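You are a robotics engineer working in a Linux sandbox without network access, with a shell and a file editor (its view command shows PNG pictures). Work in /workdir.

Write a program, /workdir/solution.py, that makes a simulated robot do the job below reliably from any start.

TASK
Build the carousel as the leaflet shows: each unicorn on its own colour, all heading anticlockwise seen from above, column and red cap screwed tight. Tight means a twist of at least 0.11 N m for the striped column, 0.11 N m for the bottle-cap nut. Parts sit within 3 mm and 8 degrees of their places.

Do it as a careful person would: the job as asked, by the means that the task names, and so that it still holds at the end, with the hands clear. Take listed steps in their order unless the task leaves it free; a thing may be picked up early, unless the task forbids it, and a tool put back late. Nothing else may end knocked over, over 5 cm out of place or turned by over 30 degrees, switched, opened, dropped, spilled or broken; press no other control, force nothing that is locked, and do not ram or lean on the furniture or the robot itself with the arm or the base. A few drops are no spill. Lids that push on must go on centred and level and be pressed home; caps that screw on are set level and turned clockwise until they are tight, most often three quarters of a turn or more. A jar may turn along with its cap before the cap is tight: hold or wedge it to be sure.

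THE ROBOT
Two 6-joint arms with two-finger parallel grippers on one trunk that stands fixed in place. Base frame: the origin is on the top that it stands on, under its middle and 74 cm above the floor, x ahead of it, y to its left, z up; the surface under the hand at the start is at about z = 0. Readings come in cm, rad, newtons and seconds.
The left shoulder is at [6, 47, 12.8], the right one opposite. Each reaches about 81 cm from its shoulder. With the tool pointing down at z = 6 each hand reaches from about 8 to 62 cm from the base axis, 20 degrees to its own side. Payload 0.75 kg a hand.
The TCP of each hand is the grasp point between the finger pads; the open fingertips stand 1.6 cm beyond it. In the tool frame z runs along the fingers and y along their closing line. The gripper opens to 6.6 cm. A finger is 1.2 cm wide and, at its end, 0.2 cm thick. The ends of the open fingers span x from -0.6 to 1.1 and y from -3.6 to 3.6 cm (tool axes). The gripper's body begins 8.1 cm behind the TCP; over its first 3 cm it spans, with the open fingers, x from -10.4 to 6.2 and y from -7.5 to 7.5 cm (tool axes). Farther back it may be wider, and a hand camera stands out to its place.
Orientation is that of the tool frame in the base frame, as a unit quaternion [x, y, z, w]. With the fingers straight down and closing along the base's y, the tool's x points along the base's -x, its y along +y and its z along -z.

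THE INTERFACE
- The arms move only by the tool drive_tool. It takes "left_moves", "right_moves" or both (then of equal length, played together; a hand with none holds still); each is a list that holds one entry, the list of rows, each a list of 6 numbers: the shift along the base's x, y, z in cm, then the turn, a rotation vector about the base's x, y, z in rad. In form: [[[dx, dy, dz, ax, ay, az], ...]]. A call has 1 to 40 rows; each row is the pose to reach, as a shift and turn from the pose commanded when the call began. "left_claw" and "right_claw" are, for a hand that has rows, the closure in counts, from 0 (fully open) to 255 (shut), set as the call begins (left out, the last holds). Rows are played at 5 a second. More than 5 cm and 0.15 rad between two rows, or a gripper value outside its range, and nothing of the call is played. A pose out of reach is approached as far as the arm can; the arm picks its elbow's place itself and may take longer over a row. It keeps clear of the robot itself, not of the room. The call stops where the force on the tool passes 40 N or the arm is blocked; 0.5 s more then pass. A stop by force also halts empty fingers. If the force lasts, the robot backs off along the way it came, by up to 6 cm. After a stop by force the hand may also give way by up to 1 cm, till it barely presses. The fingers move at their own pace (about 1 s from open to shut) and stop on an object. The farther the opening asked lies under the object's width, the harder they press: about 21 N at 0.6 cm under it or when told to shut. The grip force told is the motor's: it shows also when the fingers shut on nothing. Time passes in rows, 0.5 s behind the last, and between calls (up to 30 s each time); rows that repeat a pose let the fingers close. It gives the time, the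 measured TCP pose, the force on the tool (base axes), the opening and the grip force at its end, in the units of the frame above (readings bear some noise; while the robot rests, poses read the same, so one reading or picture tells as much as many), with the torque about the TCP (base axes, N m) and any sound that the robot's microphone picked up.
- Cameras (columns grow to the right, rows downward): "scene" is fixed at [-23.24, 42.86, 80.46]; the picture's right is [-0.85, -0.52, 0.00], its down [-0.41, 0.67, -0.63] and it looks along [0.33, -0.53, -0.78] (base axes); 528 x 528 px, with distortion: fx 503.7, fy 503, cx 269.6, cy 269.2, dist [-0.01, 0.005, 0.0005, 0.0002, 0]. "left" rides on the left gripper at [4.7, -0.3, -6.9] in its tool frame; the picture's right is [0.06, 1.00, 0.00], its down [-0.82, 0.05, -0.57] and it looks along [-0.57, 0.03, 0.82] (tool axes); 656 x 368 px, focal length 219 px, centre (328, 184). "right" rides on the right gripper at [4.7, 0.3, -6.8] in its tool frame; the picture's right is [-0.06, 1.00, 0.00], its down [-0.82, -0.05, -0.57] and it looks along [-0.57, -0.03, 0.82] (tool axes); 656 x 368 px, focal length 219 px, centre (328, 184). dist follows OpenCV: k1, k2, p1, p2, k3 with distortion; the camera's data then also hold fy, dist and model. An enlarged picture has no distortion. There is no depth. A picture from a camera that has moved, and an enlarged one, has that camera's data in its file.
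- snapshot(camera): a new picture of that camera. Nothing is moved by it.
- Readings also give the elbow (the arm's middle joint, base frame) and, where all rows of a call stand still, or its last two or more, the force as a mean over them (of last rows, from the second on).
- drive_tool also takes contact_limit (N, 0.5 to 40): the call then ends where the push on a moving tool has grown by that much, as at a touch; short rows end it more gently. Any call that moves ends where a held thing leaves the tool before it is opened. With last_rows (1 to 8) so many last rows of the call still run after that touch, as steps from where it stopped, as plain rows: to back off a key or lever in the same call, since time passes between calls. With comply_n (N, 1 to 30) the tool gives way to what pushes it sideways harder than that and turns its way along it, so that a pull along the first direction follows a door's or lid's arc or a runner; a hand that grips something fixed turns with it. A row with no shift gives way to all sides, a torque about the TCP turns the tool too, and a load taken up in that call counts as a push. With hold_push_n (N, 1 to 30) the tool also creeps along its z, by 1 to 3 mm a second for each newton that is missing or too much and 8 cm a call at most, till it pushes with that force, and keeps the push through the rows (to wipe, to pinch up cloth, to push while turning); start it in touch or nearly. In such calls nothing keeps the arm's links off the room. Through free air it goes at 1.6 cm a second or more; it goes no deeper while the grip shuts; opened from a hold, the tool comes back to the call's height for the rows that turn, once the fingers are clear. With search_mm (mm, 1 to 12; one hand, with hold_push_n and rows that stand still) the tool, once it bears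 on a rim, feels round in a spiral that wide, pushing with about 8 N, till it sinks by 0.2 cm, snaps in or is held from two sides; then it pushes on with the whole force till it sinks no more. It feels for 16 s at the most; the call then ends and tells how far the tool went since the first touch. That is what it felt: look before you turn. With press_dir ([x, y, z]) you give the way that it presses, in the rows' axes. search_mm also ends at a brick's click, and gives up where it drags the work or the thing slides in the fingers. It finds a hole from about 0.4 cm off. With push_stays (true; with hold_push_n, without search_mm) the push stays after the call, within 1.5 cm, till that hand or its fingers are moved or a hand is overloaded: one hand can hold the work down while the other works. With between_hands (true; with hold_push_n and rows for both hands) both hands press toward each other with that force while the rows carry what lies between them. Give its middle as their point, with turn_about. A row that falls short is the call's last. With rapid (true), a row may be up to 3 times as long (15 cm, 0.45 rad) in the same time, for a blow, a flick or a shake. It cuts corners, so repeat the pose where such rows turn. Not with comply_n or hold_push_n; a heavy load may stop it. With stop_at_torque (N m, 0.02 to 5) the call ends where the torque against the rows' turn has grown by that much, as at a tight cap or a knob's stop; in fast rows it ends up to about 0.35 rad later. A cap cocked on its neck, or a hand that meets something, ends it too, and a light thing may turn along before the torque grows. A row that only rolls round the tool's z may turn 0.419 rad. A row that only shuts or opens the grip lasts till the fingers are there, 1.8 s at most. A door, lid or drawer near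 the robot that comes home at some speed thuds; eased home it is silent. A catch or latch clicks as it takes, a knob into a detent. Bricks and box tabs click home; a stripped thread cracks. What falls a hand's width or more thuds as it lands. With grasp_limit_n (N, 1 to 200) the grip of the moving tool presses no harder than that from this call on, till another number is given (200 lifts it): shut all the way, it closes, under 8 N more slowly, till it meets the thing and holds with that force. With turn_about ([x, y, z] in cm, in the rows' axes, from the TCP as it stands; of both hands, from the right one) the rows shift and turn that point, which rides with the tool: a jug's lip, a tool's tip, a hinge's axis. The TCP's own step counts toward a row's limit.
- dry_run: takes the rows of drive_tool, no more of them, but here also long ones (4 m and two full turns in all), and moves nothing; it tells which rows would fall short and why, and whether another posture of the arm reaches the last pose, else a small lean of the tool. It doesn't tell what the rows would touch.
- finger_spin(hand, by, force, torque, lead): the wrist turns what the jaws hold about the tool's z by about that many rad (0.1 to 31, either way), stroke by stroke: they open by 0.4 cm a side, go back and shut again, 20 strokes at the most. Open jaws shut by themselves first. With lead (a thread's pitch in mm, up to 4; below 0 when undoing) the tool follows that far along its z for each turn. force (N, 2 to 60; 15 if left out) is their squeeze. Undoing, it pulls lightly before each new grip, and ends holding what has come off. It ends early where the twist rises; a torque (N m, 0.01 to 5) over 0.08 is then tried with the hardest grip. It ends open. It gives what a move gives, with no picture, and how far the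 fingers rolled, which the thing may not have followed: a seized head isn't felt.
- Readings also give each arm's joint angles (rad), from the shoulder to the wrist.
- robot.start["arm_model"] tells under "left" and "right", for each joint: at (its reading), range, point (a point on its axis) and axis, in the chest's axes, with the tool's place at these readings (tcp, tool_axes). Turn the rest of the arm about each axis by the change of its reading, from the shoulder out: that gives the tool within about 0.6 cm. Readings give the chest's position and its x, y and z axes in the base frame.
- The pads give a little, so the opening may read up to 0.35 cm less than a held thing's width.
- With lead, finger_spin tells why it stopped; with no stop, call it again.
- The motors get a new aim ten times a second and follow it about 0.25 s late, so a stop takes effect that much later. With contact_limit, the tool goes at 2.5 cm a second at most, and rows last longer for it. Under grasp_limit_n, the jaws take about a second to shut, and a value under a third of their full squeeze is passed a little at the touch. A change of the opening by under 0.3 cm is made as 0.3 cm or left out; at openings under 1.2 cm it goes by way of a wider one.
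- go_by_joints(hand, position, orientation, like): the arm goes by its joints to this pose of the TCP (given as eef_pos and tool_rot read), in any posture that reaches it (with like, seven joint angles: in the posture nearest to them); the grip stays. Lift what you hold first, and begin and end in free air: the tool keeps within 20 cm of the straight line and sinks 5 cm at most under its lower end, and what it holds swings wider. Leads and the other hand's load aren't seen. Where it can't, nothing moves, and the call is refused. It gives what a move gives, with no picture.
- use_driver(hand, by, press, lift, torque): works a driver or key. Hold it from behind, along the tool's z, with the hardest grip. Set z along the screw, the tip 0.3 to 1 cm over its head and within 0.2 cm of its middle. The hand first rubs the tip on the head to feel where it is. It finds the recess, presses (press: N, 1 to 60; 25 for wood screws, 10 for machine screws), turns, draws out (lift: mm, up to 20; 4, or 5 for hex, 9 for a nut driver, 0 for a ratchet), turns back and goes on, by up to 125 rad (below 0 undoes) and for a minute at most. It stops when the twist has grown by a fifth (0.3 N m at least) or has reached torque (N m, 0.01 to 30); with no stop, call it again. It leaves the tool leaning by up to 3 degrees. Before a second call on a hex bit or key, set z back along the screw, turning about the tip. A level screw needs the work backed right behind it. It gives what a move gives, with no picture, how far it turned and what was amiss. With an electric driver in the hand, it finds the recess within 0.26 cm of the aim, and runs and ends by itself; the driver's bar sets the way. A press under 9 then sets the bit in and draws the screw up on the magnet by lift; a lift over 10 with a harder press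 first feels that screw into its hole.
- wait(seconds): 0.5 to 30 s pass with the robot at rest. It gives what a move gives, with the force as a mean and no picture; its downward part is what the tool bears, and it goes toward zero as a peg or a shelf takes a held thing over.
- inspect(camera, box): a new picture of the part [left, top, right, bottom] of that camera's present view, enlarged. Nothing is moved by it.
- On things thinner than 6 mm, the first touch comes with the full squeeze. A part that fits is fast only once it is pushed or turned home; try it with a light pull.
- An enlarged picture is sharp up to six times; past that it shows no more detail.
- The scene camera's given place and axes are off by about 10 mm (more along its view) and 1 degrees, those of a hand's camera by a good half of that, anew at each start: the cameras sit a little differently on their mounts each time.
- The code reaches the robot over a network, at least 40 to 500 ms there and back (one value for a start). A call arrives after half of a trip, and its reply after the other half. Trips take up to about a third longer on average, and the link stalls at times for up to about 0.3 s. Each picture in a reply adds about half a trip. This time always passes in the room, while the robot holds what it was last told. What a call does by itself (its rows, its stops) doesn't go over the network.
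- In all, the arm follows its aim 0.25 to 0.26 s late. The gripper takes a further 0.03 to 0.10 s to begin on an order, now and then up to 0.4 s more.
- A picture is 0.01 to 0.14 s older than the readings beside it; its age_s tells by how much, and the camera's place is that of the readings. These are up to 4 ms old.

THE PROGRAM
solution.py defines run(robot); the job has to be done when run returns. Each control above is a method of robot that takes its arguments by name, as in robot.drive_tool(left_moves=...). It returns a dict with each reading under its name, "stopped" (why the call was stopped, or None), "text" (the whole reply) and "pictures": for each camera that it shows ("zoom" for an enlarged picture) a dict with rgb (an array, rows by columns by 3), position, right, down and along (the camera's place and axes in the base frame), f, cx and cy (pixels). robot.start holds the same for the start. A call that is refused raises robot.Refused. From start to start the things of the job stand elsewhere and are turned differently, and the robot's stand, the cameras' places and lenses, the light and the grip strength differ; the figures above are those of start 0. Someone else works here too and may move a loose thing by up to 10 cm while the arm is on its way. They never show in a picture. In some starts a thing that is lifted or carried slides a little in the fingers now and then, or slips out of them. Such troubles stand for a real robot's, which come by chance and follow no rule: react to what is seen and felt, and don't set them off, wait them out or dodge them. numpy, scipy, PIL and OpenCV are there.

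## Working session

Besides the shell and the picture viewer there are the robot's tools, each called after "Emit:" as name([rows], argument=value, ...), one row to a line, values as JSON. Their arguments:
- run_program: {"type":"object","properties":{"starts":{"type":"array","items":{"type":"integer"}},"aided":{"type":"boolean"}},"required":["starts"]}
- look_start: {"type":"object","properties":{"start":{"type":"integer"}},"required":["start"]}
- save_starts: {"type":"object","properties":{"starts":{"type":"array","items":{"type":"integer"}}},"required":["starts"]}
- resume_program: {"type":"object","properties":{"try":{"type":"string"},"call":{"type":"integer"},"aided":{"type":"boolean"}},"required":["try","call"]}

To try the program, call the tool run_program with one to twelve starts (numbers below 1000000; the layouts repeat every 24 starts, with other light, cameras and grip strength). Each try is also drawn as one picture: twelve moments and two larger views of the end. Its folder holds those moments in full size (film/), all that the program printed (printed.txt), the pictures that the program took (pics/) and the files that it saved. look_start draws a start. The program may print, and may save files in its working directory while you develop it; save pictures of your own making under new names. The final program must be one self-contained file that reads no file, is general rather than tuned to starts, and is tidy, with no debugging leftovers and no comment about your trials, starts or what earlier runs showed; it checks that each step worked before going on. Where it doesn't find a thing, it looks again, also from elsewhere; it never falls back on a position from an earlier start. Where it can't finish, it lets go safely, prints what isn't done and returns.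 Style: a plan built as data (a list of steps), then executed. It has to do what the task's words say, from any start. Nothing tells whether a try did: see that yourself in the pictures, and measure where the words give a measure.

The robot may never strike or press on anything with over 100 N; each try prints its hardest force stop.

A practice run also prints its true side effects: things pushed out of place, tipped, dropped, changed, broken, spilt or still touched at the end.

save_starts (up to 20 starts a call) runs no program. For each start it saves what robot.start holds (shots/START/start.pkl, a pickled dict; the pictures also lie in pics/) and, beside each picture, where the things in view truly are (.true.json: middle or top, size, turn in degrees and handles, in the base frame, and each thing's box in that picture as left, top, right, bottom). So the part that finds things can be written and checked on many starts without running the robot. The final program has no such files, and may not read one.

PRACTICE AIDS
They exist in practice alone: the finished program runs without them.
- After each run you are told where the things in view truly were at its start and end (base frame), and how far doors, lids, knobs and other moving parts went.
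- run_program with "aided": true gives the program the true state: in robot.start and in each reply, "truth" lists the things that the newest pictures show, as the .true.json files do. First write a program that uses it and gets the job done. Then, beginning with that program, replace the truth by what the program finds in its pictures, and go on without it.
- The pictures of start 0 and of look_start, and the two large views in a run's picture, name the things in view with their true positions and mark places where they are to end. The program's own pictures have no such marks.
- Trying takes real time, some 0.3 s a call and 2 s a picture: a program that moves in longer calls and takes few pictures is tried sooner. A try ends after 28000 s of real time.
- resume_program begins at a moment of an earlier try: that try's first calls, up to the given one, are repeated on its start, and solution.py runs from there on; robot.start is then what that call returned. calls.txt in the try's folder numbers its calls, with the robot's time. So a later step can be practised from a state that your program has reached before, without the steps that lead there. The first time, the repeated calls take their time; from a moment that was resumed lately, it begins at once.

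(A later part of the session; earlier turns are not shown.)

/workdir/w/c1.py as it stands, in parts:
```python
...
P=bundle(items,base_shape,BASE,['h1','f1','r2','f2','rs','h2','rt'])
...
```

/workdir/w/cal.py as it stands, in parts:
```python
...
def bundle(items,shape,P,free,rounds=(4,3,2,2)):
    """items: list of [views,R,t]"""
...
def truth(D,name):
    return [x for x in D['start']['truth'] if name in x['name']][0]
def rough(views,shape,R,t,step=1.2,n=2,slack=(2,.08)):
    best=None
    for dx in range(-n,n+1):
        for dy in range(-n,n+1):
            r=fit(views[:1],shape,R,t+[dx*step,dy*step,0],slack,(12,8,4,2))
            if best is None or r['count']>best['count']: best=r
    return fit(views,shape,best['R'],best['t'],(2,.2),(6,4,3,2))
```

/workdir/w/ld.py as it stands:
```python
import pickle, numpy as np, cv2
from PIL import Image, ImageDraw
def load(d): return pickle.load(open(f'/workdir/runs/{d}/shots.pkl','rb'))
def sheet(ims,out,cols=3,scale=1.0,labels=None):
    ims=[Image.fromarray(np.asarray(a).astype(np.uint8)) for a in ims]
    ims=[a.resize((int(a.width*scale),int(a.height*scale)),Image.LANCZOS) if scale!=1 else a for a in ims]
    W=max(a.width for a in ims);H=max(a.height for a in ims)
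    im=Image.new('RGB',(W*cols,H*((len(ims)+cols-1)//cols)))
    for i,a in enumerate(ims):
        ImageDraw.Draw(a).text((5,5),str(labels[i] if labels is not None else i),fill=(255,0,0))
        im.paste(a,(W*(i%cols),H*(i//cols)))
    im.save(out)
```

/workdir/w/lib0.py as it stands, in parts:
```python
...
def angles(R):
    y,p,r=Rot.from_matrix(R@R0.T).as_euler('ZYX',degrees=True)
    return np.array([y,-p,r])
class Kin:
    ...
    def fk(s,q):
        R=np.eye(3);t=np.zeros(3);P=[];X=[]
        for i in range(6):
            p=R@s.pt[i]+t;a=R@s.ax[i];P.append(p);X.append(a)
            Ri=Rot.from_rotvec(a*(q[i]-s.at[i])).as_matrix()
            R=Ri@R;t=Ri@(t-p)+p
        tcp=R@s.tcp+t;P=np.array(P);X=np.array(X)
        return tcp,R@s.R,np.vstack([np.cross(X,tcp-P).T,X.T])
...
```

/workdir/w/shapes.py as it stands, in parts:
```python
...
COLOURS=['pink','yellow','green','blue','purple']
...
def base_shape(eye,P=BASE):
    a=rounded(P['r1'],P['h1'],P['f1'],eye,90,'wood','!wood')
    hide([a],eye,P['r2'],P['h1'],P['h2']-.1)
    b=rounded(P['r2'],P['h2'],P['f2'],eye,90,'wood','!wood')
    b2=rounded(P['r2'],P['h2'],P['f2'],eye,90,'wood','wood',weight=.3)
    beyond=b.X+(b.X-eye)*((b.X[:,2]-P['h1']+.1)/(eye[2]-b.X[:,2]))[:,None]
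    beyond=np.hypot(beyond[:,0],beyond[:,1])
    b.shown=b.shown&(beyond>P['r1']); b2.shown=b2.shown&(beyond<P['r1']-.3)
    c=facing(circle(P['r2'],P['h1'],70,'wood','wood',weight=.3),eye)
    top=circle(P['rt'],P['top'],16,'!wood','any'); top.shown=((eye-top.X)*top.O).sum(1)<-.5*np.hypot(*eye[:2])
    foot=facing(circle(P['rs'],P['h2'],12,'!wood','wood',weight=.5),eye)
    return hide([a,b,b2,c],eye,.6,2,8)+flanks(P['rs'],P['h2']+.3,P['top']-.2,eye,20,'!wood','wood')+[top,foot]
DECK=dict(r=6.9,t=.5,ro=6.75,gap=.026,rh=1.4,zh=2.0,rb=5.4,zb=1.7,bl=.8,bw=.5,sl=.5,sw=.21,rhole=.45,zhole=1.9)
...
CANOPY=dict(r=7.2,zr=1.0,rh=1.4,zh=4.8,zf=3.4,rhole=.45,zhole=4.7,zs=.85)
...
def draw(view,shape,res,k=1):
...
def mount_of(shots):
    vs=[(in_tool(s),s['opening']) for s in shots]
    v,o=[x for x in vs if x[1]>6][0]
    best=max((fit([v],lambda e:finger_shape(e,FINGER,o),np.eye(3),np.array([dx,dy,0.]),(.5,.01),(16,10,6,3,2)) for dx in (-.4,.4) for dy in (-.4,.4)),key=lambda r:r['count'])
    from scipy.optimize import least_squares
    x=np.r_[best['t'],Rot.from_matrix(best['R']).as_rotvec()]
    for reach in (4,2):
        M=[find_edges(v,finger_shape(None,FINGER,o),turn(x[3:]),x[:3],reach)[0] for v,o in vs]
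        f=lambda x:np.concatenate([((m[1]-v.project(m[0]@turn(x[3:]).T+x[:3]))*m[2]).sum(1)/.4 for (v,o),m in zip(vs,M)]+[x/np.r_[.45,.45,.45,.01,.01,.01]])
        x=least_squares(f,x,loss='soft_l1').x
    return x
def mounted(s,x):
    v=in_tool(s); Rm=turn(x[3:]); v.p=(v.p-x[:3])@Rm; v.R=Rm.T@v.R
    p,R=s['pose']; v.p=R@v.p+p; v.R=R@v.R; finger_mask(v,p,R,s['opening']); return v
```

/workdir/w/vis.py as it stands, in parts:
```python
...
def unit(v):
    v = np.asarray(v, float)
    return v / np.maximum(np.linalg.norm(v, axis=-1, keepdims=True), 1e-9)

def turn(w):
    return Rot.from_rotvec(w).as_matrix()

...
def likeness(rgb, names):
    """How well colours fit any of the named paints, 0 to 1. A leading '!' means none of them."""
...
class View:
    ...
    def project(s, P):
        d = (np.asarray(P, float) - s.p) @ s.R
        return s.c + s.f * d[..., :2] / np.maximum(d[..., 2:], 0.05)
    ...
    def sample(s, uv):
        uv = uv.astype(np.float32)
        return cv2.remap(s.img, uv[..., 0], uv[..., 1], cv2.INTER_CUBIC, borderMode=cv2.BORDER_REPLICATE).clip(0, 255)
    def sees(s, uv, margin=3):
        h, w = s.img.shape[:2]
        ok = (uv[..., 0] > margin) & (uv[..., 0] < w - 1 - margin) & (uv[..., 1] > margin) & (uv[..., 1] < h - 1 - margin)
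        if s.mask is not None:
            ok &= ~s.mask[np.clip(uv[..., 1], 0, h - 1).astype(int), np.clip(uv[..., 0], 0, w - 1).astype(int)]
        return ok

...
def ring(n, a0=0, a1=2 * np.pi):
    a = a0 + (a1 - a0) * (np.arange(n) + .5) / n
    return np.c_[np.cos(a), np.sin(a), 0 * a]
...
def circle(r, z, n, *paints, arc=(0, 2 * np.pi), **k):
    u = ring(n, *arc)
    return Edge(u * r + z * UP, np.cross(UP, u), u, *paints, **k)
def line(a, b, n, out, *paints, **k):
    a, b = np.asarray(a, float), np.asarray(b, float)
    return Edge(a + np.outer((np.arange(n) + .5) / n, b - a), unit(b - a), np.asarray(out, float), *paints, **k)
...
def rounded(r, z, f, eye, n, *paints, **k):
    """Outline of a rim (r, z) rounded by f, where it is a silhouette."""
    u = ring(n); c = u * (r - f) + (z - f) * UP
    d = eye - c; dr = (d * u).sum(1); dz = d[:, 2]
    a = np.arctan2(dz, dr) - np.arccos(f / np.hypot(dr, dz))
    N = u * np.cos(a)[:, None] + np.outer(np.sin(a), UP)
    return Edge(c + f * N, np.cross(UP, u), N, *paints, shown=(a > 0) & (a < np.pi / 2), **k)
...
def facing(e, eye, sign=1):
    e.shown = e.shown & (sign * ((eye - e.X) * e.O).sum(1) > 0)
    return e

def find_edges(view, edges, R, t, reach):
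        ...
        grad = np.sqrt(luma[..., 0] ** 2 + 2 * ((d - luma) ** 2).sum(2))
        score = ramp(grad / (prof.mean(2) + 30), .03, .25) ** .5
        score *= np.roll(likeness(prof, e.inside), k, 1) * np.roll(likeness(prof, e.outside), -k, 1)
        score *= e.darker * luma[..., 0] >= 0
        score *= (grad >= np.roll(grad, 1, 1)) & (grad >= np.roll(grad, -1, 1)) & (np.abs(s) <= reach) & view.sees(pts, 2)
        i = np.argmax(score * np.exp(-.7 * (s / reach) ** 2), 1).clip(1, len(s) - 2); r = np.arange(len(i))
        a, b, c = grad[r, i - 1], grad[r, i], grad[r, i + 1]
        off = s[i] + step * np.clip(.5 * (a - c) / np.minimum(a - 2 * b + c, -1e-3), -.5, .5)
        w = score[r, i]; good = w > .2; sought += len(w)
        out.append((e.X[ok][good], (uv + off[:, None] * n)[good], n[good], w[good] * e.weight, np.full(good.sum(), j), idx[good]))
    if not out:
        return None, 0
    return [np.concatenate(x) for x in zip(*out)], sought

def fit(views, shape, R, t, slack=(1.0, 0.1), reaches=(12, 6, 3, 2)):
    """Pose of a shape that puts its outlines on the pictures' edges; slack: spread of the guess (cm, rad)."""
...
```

View /workdir/w/a.png

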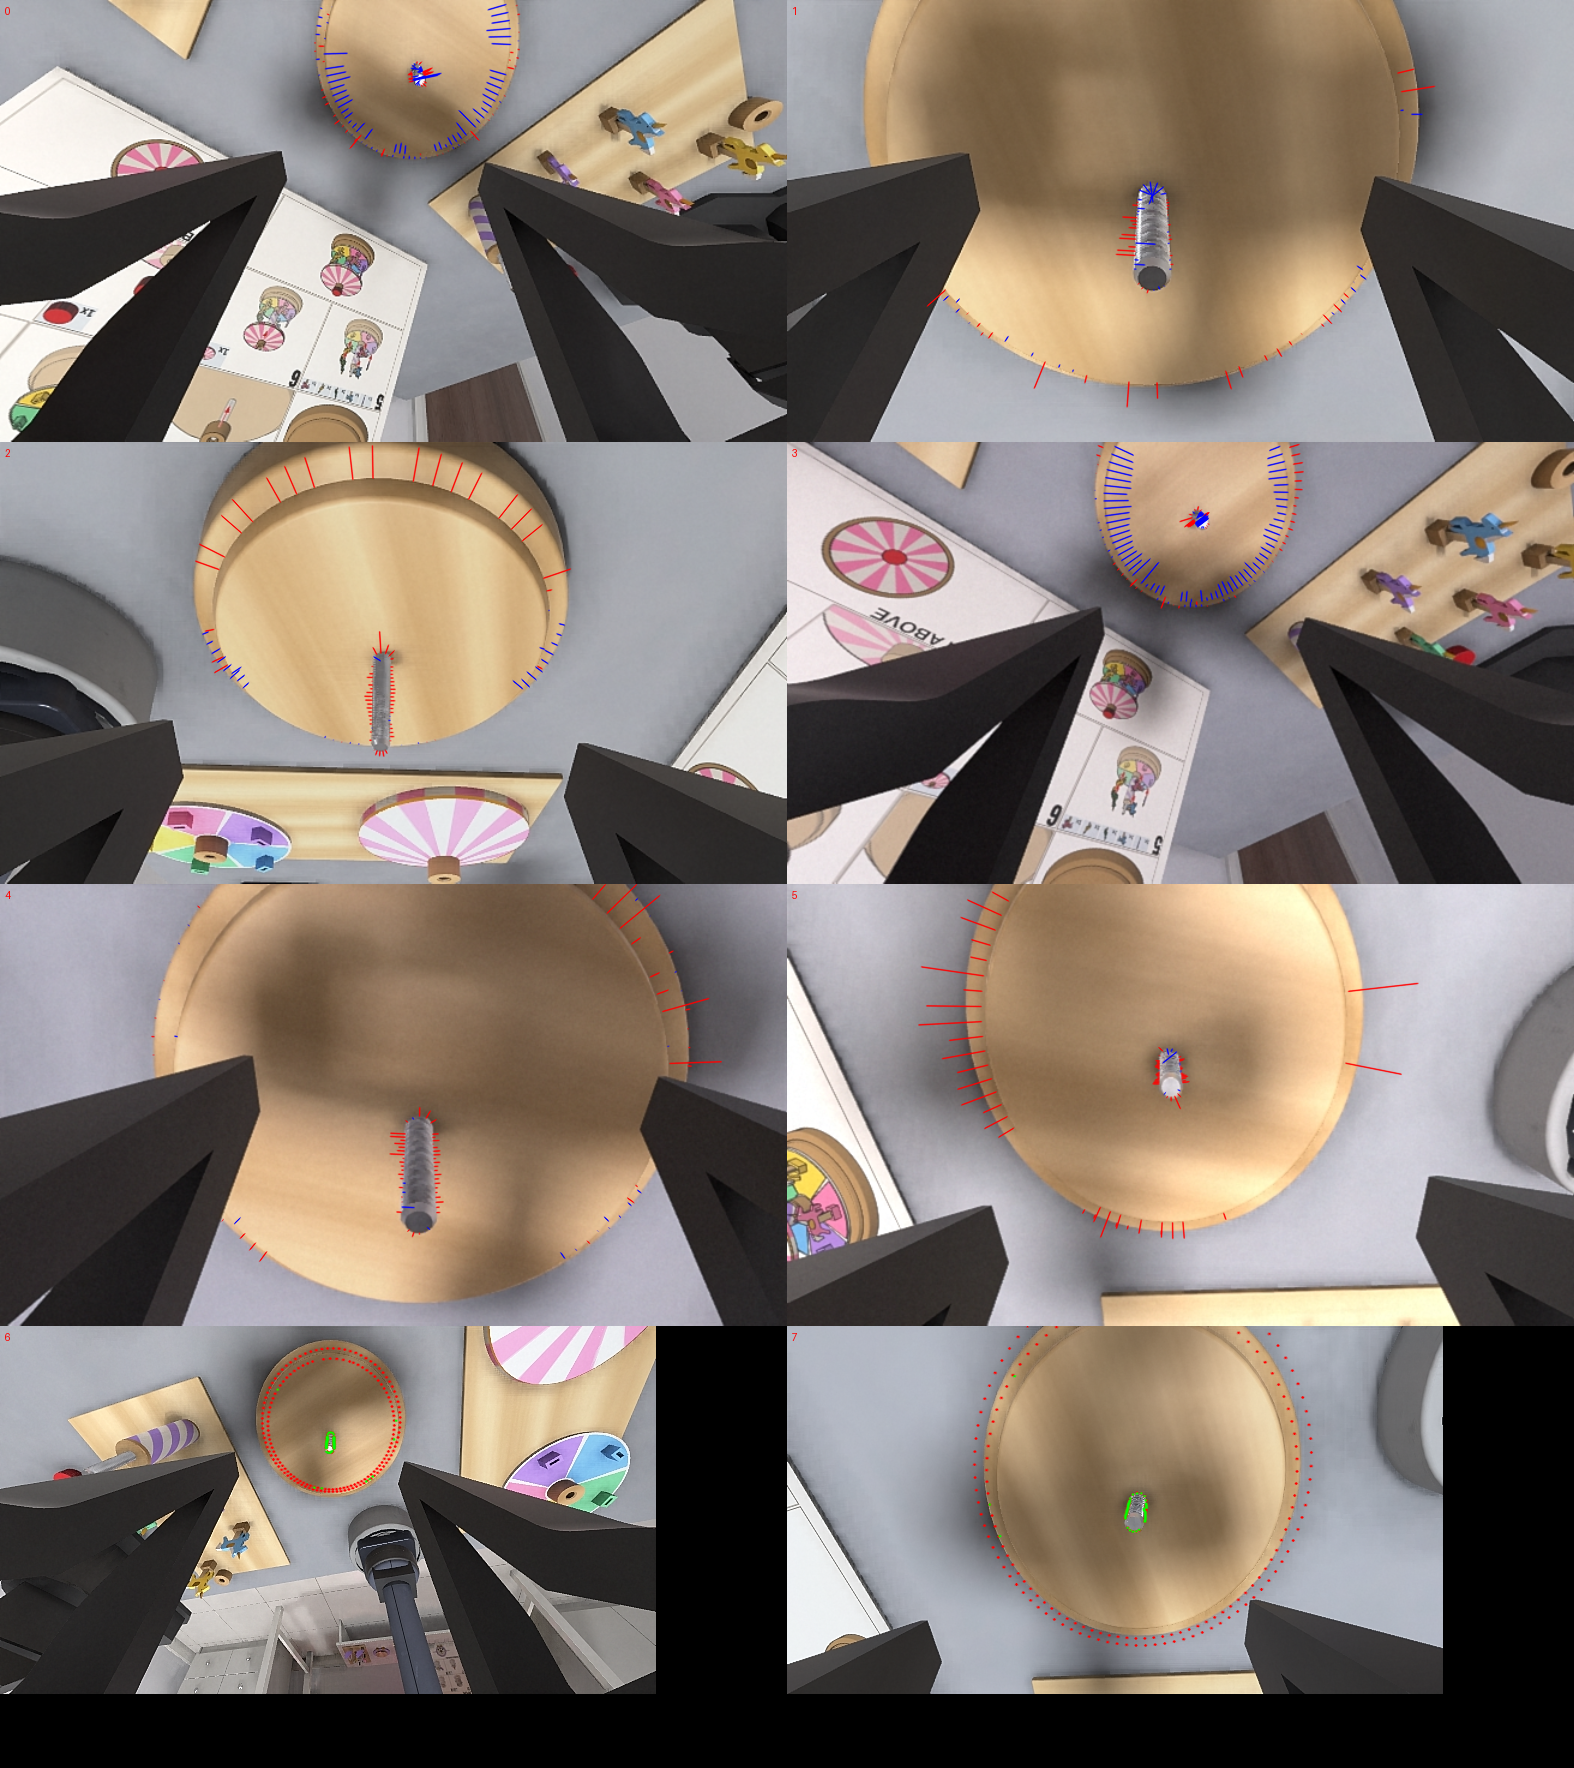

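```bash
cd /workdir/w; python3 - <<'EOF'
s=open('shapes.py').read()
s=s.replace("    b2=rounded(P['r2'],P['h2'],P['f2'],eye,90,'wood','wood',weight=.3)\n","").replace("; b2.shown=b2.shown&(beyond<P['r1']-.3)","").replace("[a,b,b2,c]","[a,b,c]")
s=s.replace("    c=facing(circle(P['r2'],P['h1'],70,'wood','wood',weight=.3),eye)\n","    c=circle(P['r2'],P['h1'],70,'wood','wood',weight=.3); c.shown=(unit(eye-c.X)*c.O).sum(1)>.3\n")
s=s.replace("for dx in (-.4,.4) for dy in (-.4,.4)),key=lambda r:r['count'])\n    from","for dx in (-.7,0,.7) for dy in (-.7,0,.7)),key=lambda r:r['count'])\n    from")
open('shapes.py','w').write(s)
s=open('vis.py').read()
s=s.replace("        w = score[r, i]; good = w > .2; sought += len(w)\n","        w = score[r, i]; good = w > .2; sought += len(w)\n        w = w * min(1, np.median(np.linalg.norm(np.diff(uv, axis=0), axis=1)) / 3 if len(uv) > 1 else 1)\n")
open('vis.py','w').write(s)
EOF
cat > t.py <<'EOF'
from cal import *
D=load('007_start1');S=D['shots'];t=np.array(truth(D,'carousel base')['centre'])*[1,1,0]
M=mount_of([s for s in S if s['cam']=='left' and s['tag']=='claw'])
v=mounted(S[4],M); R=np.eye(3); t=t+[-.8,0,0]
for reach in (12,12,8,4,2):
    r=fit([v],base_shape,R,t,(2,.08),(reach,)); R,t=r['R'],r['t']; f=r['found'][0][1]
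    res=((f[1]-v.project(f[0]@R.T+t))*f[2]).sum(1)
    print(reach,t.round(2),np.degrees(R[:2,2]).round(1),r['count'],[(int((f[4]==j).sum()),np.round(np.median(np.abs(res[f[4]==j])),2)) for j in np.unique(f[4])],np.unique(f[4]))
EOF
python3 t.py; python3 c1.py
```

```text
12 [15.69  3.18  0.53] [2.3 0.9] 133 [(90, np.float64(0.16)), (20, np.float64(0.15)), (20, np.float64(0.45)), (5, np.float64(0.94)), (5, np.float64(0.51))] [0 3 4 5 6]
12 [15.68  3.18  0.52] [2.8 1. ] 137 [(90, np.float64(0.1)), (20, np.float64(0.09)), (20, np.float64(0.55)), (6, np.float64(0.33)), (5, np.float64(0.51))] [0 3 4 5 6]
8 [15.68  3.18  0.52] [2.9 1. ] 137 [(90, np.float64(0.09)), (20, np.float64(0.06)), (20, np.float64(0.8)), (6, np.float64(0.32)), (5, np.float64(0.55))] [0 3 4 5 6]
4 [15.68  3.18  0.52] [3.  1.1] 133 [(90, np.float64(0.07)), (20, np.float64(0.13)), (20, np.float64(0.96)), (6, np.float64(0.23)), (5, np.float64(0.61))] [0 3 4 5 6]
2 [15.68  3.18  0.52] [3.1 1.2] 131 [(90, np.float64(0.07)), (20, np.float64(0.24)), (20, np.float64(1.07)), (6, np.float64(0.11)), (6, np.float64(0.34))] [0 3 4 5 6]
{'left': array([ 0.5 , -0.31,  0.18,  0.67, -0.26,  0.24]), 'right': array([-0.03, -0.64,  0.07,  0.08,  0.22, -0.42])}
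{'left': array([ 0.23,  0.62, -0.18,  0.19, -0.26, -0.38]), 'right': array([ 0.76,  0.29, -0.47,  0.37,  0.73, -0.24])}
4 med 0.139 {'h1': 2.198, 'f1': 0.449, 'r2': 7.186, 'f2': 0.431, 'rs': 0.392, 'h2': 3.021, 'rt': 0.292}
3 med 0.135 {'h1': 2.202, 'f1': 0.449, 'r2': 7.18, 'f2': 0.441, 'rs': 0.39, 'h2': 3.031, 'rt': 0.29}
2 med 0.12 {'h1': 2.194, 'f1': 0.45, 'r2': 7.18, 'f2': 0.438, 'rs': 0.391, 'h2': 3.024, 'rt': 0.289}
2 med 0.133 {'h1': 2.2, 'f1': 0.443, 'r2': 7.181, 'f2': 0.44, 'rs': 0.391, 'h2': 3.031, 'rt': 0.292}
sd {'h1': 0.023, 'f1': 0.032, 'r2': 0.011, 'f2': 0.024, 'rs': 0.001, 'h2': 0.013, 'rt': 0.009}
007_start1 0 left [19.  3. 20.] [40.  0.  0.] dt [-1.23  0.02  0.58] tilt [3.25 0.55] sh 0.96 rms 0.22 [0.72 0.32]
007_start1 1 left [19.  3. 20.] [-20.  -1.  -0.] dt [-1.18  0.14  0.57] tilt [2.74 0.53] sh 0.90 rms 0.22 [0.64 0.32]
007_start1 2 left [19.  3. 20.] [-80.  -0.  -1.] dt [-1.03  0.13  0.6 ] tilt [2.53 0.67] sh 0.92 rms 0.24 [0.59 0.35]
007_start1 3 left [19.  3. 20.] [-140.    1.   -1.] dt [-0.95  0.01  0.59] tilt [2.76 1.22] sh 0.98 rms 0.19 [0.6  0.47]
007_start1 4 left [19.  3. 20.] [160.   1.   0.] dt [-0.99 -0.12  0.67] tilt [3.35 1.4 ] sh 0.77 rms 0.34 [0.73 0.56]
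007_start1 11 left [17.  6. 10.] [-90.  -3.   0.] dt [-0.6   0.33  0.53] tilt [2.65 0.73] sh 0.95 rms 0.25 [0.54 0.15]
007_start1 13 left [17. 15. 17.] [-90.  35.  -0.] dt [-0.11  0.21  0.67] tilt [1.5  1.31] sh 0.99 rms 0.18 [0.32 0.27]
007_start1 15 left [12. 14. 17.] [-41.  36.   1.] dt [-0.7   1.44 -0.74] tilt [ 2.2  -1.28] sh 0.98 rms 0.17 [0.46 0.27]
007_start1 17 left [24. 11. 17.] [-138.   36.   -2.] dt [ 0.15 -0.72  1.47] tilt [1.46 2.88] sh 0.97 rms 0.23 [0.29 0.57]
007_start1 19 left [17.  7. 24.] [-81. -21.   0.] dt [-1.39 -0.06  0.56] tilt [3.09 0.77] sh 0.65 rms 0.27 [0.67 0.29]
007_start1 22 right [17.  3. 20.] [90. -0.  1.] dt [-2.04 -0.38  1.65] tilt [ 4.38 -2.42] sh 0.41 rms 0.29 [1.16 0.63]
007_start1 24 right [16. -8. 16.] [90. 34.  0.] dt [-0.48 -0.1   0.85] tilt [ 2.8  -1.66] sh 0.96 rms 0.17 [0.57 0.34]
007_start1 26 right [ 15. -10.  12.] [83. 52. -1.] dt [ 1.42 -0.85  0.43] tilt [ 1.59 -0.77] sh 0.75 rms 0.22 [0.35 0.16]
007_start4 0 left [22. -2. 20.] [39.  0. -0.] dt [ 0.19 -1.03  0.13] tilt [-1.91  0.97] sh 0.96 rms 0.36 [0.5  0.36]
007_start4 1 left [22. -2. 20.] [-19.  -1.   0.] dt [ 0.25 -0.9   0.12] tilt [-1.64  0.85] sh 0.94 rms 0.29 [0.53 0.38]
007_start4 2 left [22. -2. 20.] [-80.  -0.  -1.] dt [ 0.43 -0.86  0.13] tilt [-1.7   0.74] sh 1.00 rms 0.22 [0.52 0.37]
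007_start4 3 left [22. -2. 20.] [-140.    1.   -1.] dt [ 0.56 -0.98  0.13] tilt [-1.72  0.81] sh 0.99 rms 0.18 [0.49 0.41]
007_start4 4 left [22. -2. 20.] [160.   1.  -0.] dt [ 0.51 -1.16  0.17] tilt [-1.87  0.9 ] sh 0.99 rms 0.17 [0.48 0.47]
007_start4 11 left [20.  0. 10.] [-90.  -3.   0.] dt [ 0.24 -0.67  0.22] tilt [-1.66  0.81] sh 0.97 rms 0.26 [0.36 0.17]
007_start4 13 left [20. 10. 17.] [-90.  35.  -0.] dt [ 0.51 -0.17  0.25] tilt [-0.96  0.23] sh 0.99 rms 0.15 [0.23 0.1 ]
007_start4 15 left [15.  8. 18.] [-40.  36.   1.] dt [-0.82 -1.07  0.7 ] tilt [-0.19  1.73] sh 1.00 rms 0.19 [0.13 0.36]
007_start4 17 left [28.  6. 17.] [-139.   36.   -1.] dt [ 0.85 -0.25 -0.54] tilt [-1.33 -0.98] sh 1.00 rms 0.13 [0.29 0.22]
007_start4 19 left [28.  6. 17.] [-139.   36.   -1.] dt [ 0.86 -0.25 -0.53] tilt [-1.34 -0.98] sh 1.00 rms 0.13 [0.29 0.22]
007_start4 22 right [20. -2. 20.] [89. -0.  1.] dt [ 0.56 -0.69  0.  ] tilt [-1.35  1.17] sh 0.91 rms 0.24 [0.29 0.28]
007_start4 24 right [ 20. -14.  16.] [91. 34.  0.] dt [ 0.03 -0.8  -0.45] tilt [-0.3   1.19] sh 0.98 rms 0.16 [0.15 0.25]
007_start4 26 right [ 18. -16.  11.] [81. 56. -2.] dt [-0.49 -0.42 -0.39] tilt [0.  0.7] sh 0.71 rms 0.25 [0.11 0.14]
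```

```bash
cd /workdir/w; sed -i "s/^BASE=.*/BASE=dict(r1=8.0,h1=2.2,f1=.445,r2=7.18,h2=3.03,f2=.44,rs=.391,top=7.6,rt=.29)/" shapes.py; cat > c3.py <<'EOF'
from cal import *
from lib0 import angles
def rz(a): return turn([0,0,np.radians(a)])
def deck_init(v,t):
    best=(-1,)
    u=ring(5,-np.pi/5,2*np.pi-np.pi/5)
    for dx in np.arange(-2,2.1,.5):
        for dy in np.arange(-2,2.1,.5):
            g=np.stack([ring(60)*r for r in (2.5,4,6.2)])+t+[dx,dy,.5]
            uv=v.project(g); c=v.sample(uv); ok=v.sees(uv)
            L=[(likeness(c,n)*ok).sum(0) for n in COLOURS]
            for s in range(60):
                sc=sum(np.roll(L[k],-s-12*k+6)[:12].sum() for k in range(5))
                if sc>best[0]: best=(sc,s*6,t+[dx,dy,0])
    return rz(best[1]),best[2]
items=[];lab=[];it2=[];lab2=[]
for d in ('007_start1','007_start4'):
    D=load(d);S=D['shots'];tr=truth(D,'carousel deck');t=np.array(tr['centre'])-[0,0,1]
    M=mount_of([s for s in S if s['cam']=='right' and s['tag']=='claw'])
    for i in range(32,42,2):
        vs=[mounted(S[i],M),mounted(S[i+1],M)]
        R,t1=deck_init(vs[0],t)
        r=fit(vs[:1],deck_shape,R,t1,(1,.08),(8,8,4,3)); r=fit(vs,deck_shape,r['R'],r['t'],(1,.08),(6,4,3))
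        items.append([vs,r['R'],r['t']]);lab.append((d,i,t,S[i],tr['yaw']))
    t=np.array(truth(D,'striped canopy')['centre'])-[0,0,2.4]
    for i in (28,30):
        vs=[mounted(S[i],M),mounted(S[i+1],M)]
        r=rough(vs,canopy_shape,np.eye(3),t,n=2,step=.8)
        it2.append([vs,r['R'],r['t']]);lab2.append((d,i,t,S[i],0))
ims=[]
for items,lab,shape,P0,free in ((items,lab,deck_shape,DECK,['t','ro','gap','rh','rb','zb','bl','bw','sl','sw','rhole','zhole']),(it2,lab2,canopy_shape,CANOPY,['zr','rh','zf','rhole','zhole'])):
    P=bundle(items,shape,P0,free,(5,4,3,2,2))
    for it,(d,i,t,s,yaw) in zip(items,lab):
        r=fit(it[0],lambda e:shape(e,P),it[1],it[2],(2,.2),(2,))
        print(d,i,s['cam'],np.round(s['pose'][0],0),np.round(angles(s['pose'][1])),'dt',np.round(r['t']-t,2),'tilt',np.round(np.degrees(r['R'][:2,2]),2),'yaw %.1f'%(np.degrees(np.arctan2(r['R'][1,0],r['R'][0,0]))-yaw),'sh %.2f rms %.2f'%(r['share'],r['rms']),np.degrees(np.sqrt(np.diag(r['cov']))[3:5]).round(2))
        ims.append(draw(it[0][-1],lambda e:shape(e,P),r,1.2))
sheet([ims[i] for i in (2,4,10,11)],'a.png',2)
EOF
time python3 c3.py
```

```text
5 med 0.131 {'t': 0.46, 'ro': 6.695, 'gap': 0.037, 'rh': 1.387, 'rb': 5.349, 'zb': 1.656, 'bl': 0.784, 'bw': 0.451, 'sl': 0.469, 'sw': 0.312, 'rhole': 0.439, 'zhole': 1.877}
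4 med 0.106 {'t': 0.465, 'ro': 6.694, 'gap': 0.037, 'rh': 1.387, 'rb': 5.363, 'zb': 1.622, 'bl': 0.786, 'bw': 0.343, 'sl': 0.469, 'sw': 0.32, 'rhole': 0.439, 'zhole': 1.885}
3 med 0.082 {'t': 0.463, 'ro': 6.694, 'gap': 0.037, 'rh': 1.386, 'rb': 5.37, 'zb': 1.606, 'bl': 0.786, 'bw': 0.323, 'sl': 0.468, 'sw': 0.322, 'rhole': 0.439, 'zhole': 1.89}
2 med 0.077 {'t': 0.46, 'ro': 6.694, 'gap': 0.037, 'rh': 1.385, 'rb': 5.369, 'zb': 1.607, 'bl': 0.786, 'bw': 0.323, 'sl': 0.468, 'sw': 0.323, 'rhole': 0.439, 'zhole': 1.889}
2 med 0.078 {'t': 0.459, 'ro': 6.694, 'gap': 0.037, 'rh': 1.385, 'rb': 5.369, 'zb': 1.607, 'bl': 0.786, 'bw': 0.323, 'sl': 0.468, 'sw': 0.323, 'rhole': 0.439, 'zhole': 1.889}
sd {'t': 0.005, 'ro': 0.002, 'gap': 0.0, 'rh': 0.001, 'rb': 0.002, 'zb': 0.006, 'bl': 0.002, 'bw': 0.001, 'sl': 0.002, 'sw': 0.001, 'rhole': 0.002, 'zhole': 0.012}
007_start1 32 right [  2. -23.  14.] [90. -1. -0.] dt [-2.11 -1.15  0.57] tilt [4.36 0.85] yaw 269.3 sh 0.90 rms 0.20 [0.14 0.14]
007_start1 34 right [  2. -23.  14.] [160.   0.   1.] dt [-1.94 -0.96  0.58] tilt [4.56 0.68] yaw 269.4 sh 0.88 rms 0.15 [0.14 0.14]
007_start1 36 right [ 14. -27.  11.] [160.  45.   0.] dt [-1.09  2.29  1.13] tilt [ 5.08 -5.47] yaw 267.4 sh 0.41 rms 0.46 [0.22 0.27]
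007_start1 38 right [  2. -23.  14.] [21.  0. -1.] dt [-2.3  -1.08  0.56] tilt [4.35 1.09] yaw 269.3 sh 0.95 rms 0.15 [0.13 0.14]
007_start1 40 right [  4. -21.   9.] [20.  0.  0.] dt [-1.66 -0.74  0.6 ] tilt [3.98 0.59] yaw 268.3 sh 0.96 rms 0.17 [0.08 0.11]
007_start4 32 right [  6. -22.  14.] [90. -1.  0.] dt [ 0.58 -0.63  0.28] tilt [-1.55  0.84] yaw -90.3 sh 0.92 rms 0.19 [0.13 0.13]
007_start4 34 right [  6. -22.  14.] [160.   0.   1.] dt [ 0.76 -0.5   0.28] tilt [-1.31  0.78] yaw -90.3 sh 0.91 rms 0.16 [0.13 0.13]
007_start4 36 right [ 17. -26.  11.] [160.  45.  -1.] dt [ 0.23 -0.96 -0.04] tilt [-0.05  1.86] yaw -89.6 sh 0.41 rms 0.41 [0.2  0.18]
007_start4 38 right [  6. -22.  14.] [20.  0. -1.] dt [ 0.42 -0.48  0.28] tilt [-1.62  1.07] yaw -90.3 sh 0.93 rms 0.17 [0.12 0.13]
007_start4 40 right [  8. -21.   8.] [20. -0.  0.] dt [ 0.26 -0.46  0.18] tilt [-1.46  1.11] yaw -90.1 sh 0.89 rms 0.19 [0.08 0.1 ]
5 med 0.359 {'zr': 0.975, 'rh': 1.349, 'zf': 3.219, 'rhole': 0.443, 'zhole': 4.703}
4 med 0.425 {'zr': 0.969, 'rh': 1.349, 'zf': 3.185, 'rhole': 0.445, 'zhole': 4.712}
3 med 0.255 {'zr': 0.948, 'rh': 1.347, 'zf': 3.178, 'rhole': 0.446, 'zhole': 4.704}
2 med 0.305 {'zr': 0.936, 'rh': 1.345, 'zf': 3.182, 'rhole': 0.446, 'zhole': 4.711}
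2 med 0.337 {'zr': 0.957, 'rh': 1.348, 'zf': 3.185, 'rhole': 0.447, 'zhole': 4.717}
sd {'zr': 0.019, 'rh': 0.003, 'zf': 0.013, 'rhole': 0.005, 'zhole': 0.013}
007_start1 28 right [ 22. -19.  15.] [90.  1.  0.] dt [-1.79  0.37  0.39] tilt [ 3.86 -2.67] yaw -9.2 sh 0.99 rms 0.20 [0.78 0.55]
007_start1 30 right [ 23. -31.   8.] [91. 44. -1.] dt [1.96 0.13 0.11] tilt [-0.33  2.06] yaw -35.9 sh 0.24 rms 0.41 [0.29 0.52]
007_start4 28 right [ 24. -26.  14.] [90.  0. -0.] dt [ 0.27 -0.76  0.24] tilt [-0.77  0.98] yaw -30.9 sh 0.98 rms 0.21 [0.17 0.17]
007_start4 30 right [ 24. -38.   8.] [91. 44. -1.] dt [-0.62 -0.32 -0.  ] tilt [0.87 0.39] yaw 0.7 sh 0.89 rms 0.37 [0.19 0.12]
real	0m55.764s
user	0m54.961s
sys	0m0.141s
```

View /workdir/w/a.png

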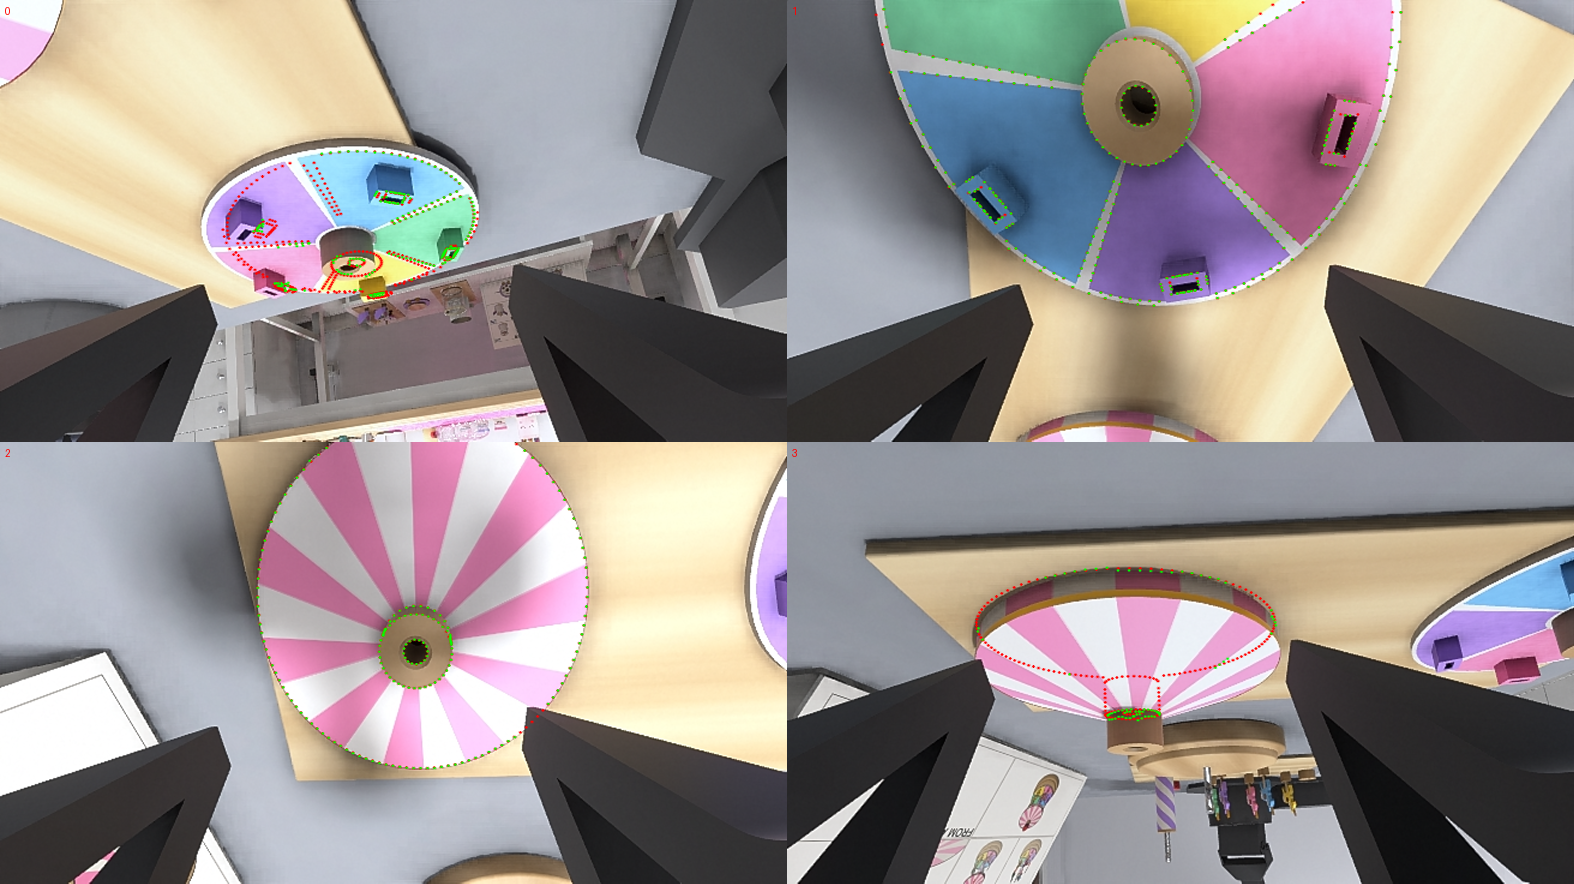

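```bash
cd /workdir/w; cat > c4.py <<'EOF'
from cal import *
from lib0 import angles,Kin
from scipy.optimize import least_squares
import shapes
exec(open('c3.py').read().split('items=[]')[0])
DECK.update(t=.46,ro=6.694,gap=.037,rh=1.385,rb=5.37,zb=1.62,bl=.786,bw=.5,sl=.468,sw=.2,rhole=.44,zhole=1.89)
for d in ('007_start1','007_start4'):
    D=load(d);S=D['shots']
    for h in ('left','right'):
        M=mount_of([s for s in S if s['cam']==h and s['tag']=='claw']); K=Kin(D['start']['arm_model'][h],np.array(D['start']['chest position']))
        obs=[]
        tb=np.array(truth(D,'carousel base')['centre'])*[1,1,0]; tr=truth(D,'carousel deck'); td=np.array(tr['centre'])-[0,0,1]
        for i in ([0,1,2,3,4,11,13,15,17,19] if h=='left' else [22,24,26,32,34,36,38,40]):
            vs=[mounted(S[i],M)]+([mounted(S[i+1],M)] if i>10 else [])
            shape,t,R=(base_shape,tb,np.eye(3)) if i<30 else (deck_shape,td,rz(tr['yaw']-90))
            rng=np.random.default_rng(0); best=None
            for k in range(30):
                r=fit(vs[:1],shape,R,t+rng.normal(size=3)*[1.2,1.2,.7],(2,.08),(12,8,4,2))
                r['sc']=r['found'][0][1][3].sum()*r['share'] if r['found'] else 0
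                if best is None or r['sc']>best['sc']: best=r
                if r['share']>.9: break
            r=fit(vs,shape,best['R'],best['t'],(2,.2),(6,4,3,2))
            if r['share']>.8: obs.append((i,S[i]['q'],S[i]['pose'],r,t,R))
        def torques(q):
            tcp,R,J=K.fk(q); X=J[3:].T; 
            # point masses: tool and wrist
            g=np.array([0,0,-1.]); com=tcp-R[:,2]*12-R[:,0]*1.0
            return np.array([J[:3,i]@g+np.cross(X[i],com-tcp)@g for i in range(6)])/40
        def res(x,mode,show=False):
            out=[]
            for i,q,(p,R),r,t,Rt in obs:
                dq=x[:6].copy()
                if mode>0: dq+=x[6:12]*torques(q)
                p0,R0,_=K.fk(q); p1,R1,_=K.fk(q+dq); E=R1@R0.T
                tt=E@(r['t']-p0)+p1+x[12:15]*(mode>1); RR=E@r['R']
                e=np.r_[(tt-t)/.1,np.degrees(RR[:2,2])/.3]
                out.append(e)
                if show: print('  ',i,np.round(tt-t,2),np.degrees(RR[:2,2]).round(2),'' if i<30 else np.degrees(Rot.from_matrix(RR@Rt.T).as_rotvec()[2]).round(1))
            return np.concatenate(out+[x[:12]/.03,x[12:]/.5])
        for mode in (0,1):
            x=least_squares(res,np.zeros(15),args=(mode,)).x
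            print(d,h,mode,np.degrees(x[:12]).round(2),x[12:].round(2)); res(x,mode,mode==1); print('  rms',np.sqrt(np.mean(res(x,mode)[:-15]**2)).round(2))
EOF
time python3 c4.py
```

```text
007_start1 left 0 [ 1.32  1.09 -0.82 -2.98 -0.02  1.57  0.    0.    0.    0.    0.    0.  ] [0. 0. 0.]
  rms 1.68
007_start1 left 1 [ 1.33  0.45  0.3  -3.02 -0.46  1.62  0.    0.28 -0.7  -4.21 -2.21 -0.  ] [0. 0. 0.]
   0 [-0.1  -0.01 -0.02] [ 0.28 -0.32] 
   1 [-0.06  0.09 -0.03] [-0.21 -0.35] 
   2 [ 0.04  0.05 -0.01] [-0.36 -0.17] 
   3 [ 0.05 -0.06 -0.01] [-0.06  0.36] 
   4 [-0.03 -0.14  0.04] [0.45 0.5 ] 
   11 [-0.05  0.19  0.05] [-0.2   0.03] 
   13 [ 0.18 -0.05  0.17] [-0.04 -2.01] 
   15 [-0.31  0.16  0.06] [-0.34 -0.05] 
   17 [0.14 0.01 0.09] [0.44 0.34] 
   19 [ 0.1   0.   -0.02] [-0.25 -0.2 ] 
  rms 1.39
007_start1 right 0 [ 1.6   0.99 -0.54 -5.13 -0.67  2.65  0.    0.    0.    0.    0.    0.  ] [0. 0. 0.]
  rms 1.7
007_start1 right 1 [ 1.49  2.   -0.61 -5.02 -0.57  2.22 -0.   -0.82 -0.27 -3.13  0.87 -0.  ] [0. 0. 0.]
   22 [ 0.04  0.06 -0.09] [-0.37 -0.48] 
   24 [ 0.21 -0.14 -0.02] [-0.27 -0.06] 
   38 [-0.3  -0.07  0.21] [-0.46  0.3 ] 0.2
   40 [-0.23 -0.1   0.08] [-0.42  0.27] 0.1
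  rms 1.4
007_start4 left 0 [-0.75  0.55 -0.7   1.19  1.9  -1.63  0.    0.    0.    0.    0.    0.  ] [0. 0. 0.]
  rms 1.16
007_start4 left 1 [-0.74  0.41  1.    1.11  1.5  -1.54 -0.   -0.13 -1.5  -3.34 -1.83 -0.01] [0. 0. 0.]
   0 [-0.18 -0.    0.01] [-0.41 -0.26] 
   1 [-0.13  0.07  0.02] [-0.09 -0.26] 
   2 [0.02 0.06 0.05] [-0.15 -0.38] 
   3 [ 0.09 -0.04  0.02] [ 0.05 -0.22] 
   4 [ 0.03 -0.17  0.03] [-0.08 -0.28] 
   11 [0.04 0.06 0.04] [-0.05 -0.38] 
   13 [0.12 0.11 0.05] [-0.   -0.17] 
   15 [-0.21  0.06  0.03] [-0.28 -0.23] 
   17 [ 0.11 -0.09  0.  ] [ 0.3  -0.12] 
   19 [ 0.12 -0.09  0.01] [ 0.28 -0.12] 
  rms 0.84
007_start4 right 0 [-0.15  0.33 -0.5   1.38 -0.31 -0.84  0.    0.    0.    0.    0.    0.  ] [0. 0. 0.]
  rms 0.57
007_start4 right 1 [-0.2   0.58 -0.35  1.42 -0.28 -1.01 -0.   -0.21 -0.25 -0.58  0.14 -0.  ] [0. 0. 0.]
   22 [-0.07  0.04  0.01] [-0.16  0.22] 
   24 [ 0.06 -0.05  0.04] [0.03 0.17] 
  rms 0.51
real	0m45.990s
user	0m45.389s
sys	0m0.228s
```

```bash
cd /workdir/w; cat > t.py <<'EOF'
from cal import *
S=load('006_start1')['shots']
def rect(s,o,ex,ez,xr,zr,k):
    v=View(s); xs=np.arange(xr[0],xr[1],1/k); zs=np.arange(zr[1],zr[0],-1/k)
    P=o+xs[None,:,None]*ex+zs[:,None,None]*ez
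    im=(255*(v.sample(v.project(P))/255)**.6).astype(np.uint8).copy()
    st=2 if k<40 else 1
    for x in range(int(np.ceil(xr[0]/st))*st,int(xr[1])+1,st):
        cv2.line(im,(int((x-xr[0])*k),0),(int((x-xr[0])*k),2000),(0,120,255),1); cv2.putText(im,str(x),(int((x-xr[0])*k)+2,12),0,.4,(255,0,0))
    for z in range(int(np.ceil(zr[0]/st))*st,int(zr[1])+1,st):
        cv2.line(im,(0,int((zr[1]-z)*k)),(2000,int((zr[1]-z)*k)),(0,120,255),1); cv2.putText(im,str(z),(2,int((zr[1]-z)*k)-2),0,.4,(255,0,0))
    return im
print([(i,s['cam'],round(s['f'])) for i,s in enumerate(S)])
X,Y,Z=np.eye(3)
sheet([rect(S[9],np.array([18,10,20.]),-X,Z,(-13,9),(-5,17),30),rect(S[12],np.array([18,10,20.]),X,Z,(-11,11),(-5,17),30)],'a.png',2)
EOF
python3 t.py
```

```text
[(0, 'left', 219), (1, 'left', 543), (2, 'left', 219), (3, 'left', 874), (4, 'left', 219), (5, 'left', 654), (6, 'left', 219), (7, 'left', 219), (8, 'left', 219), (9, 'right', 219), (10, 'right', 655), (11, 'right', 328), (12, 'right', 219), (13, 'right', 654), (14, 'right', 328)]
```

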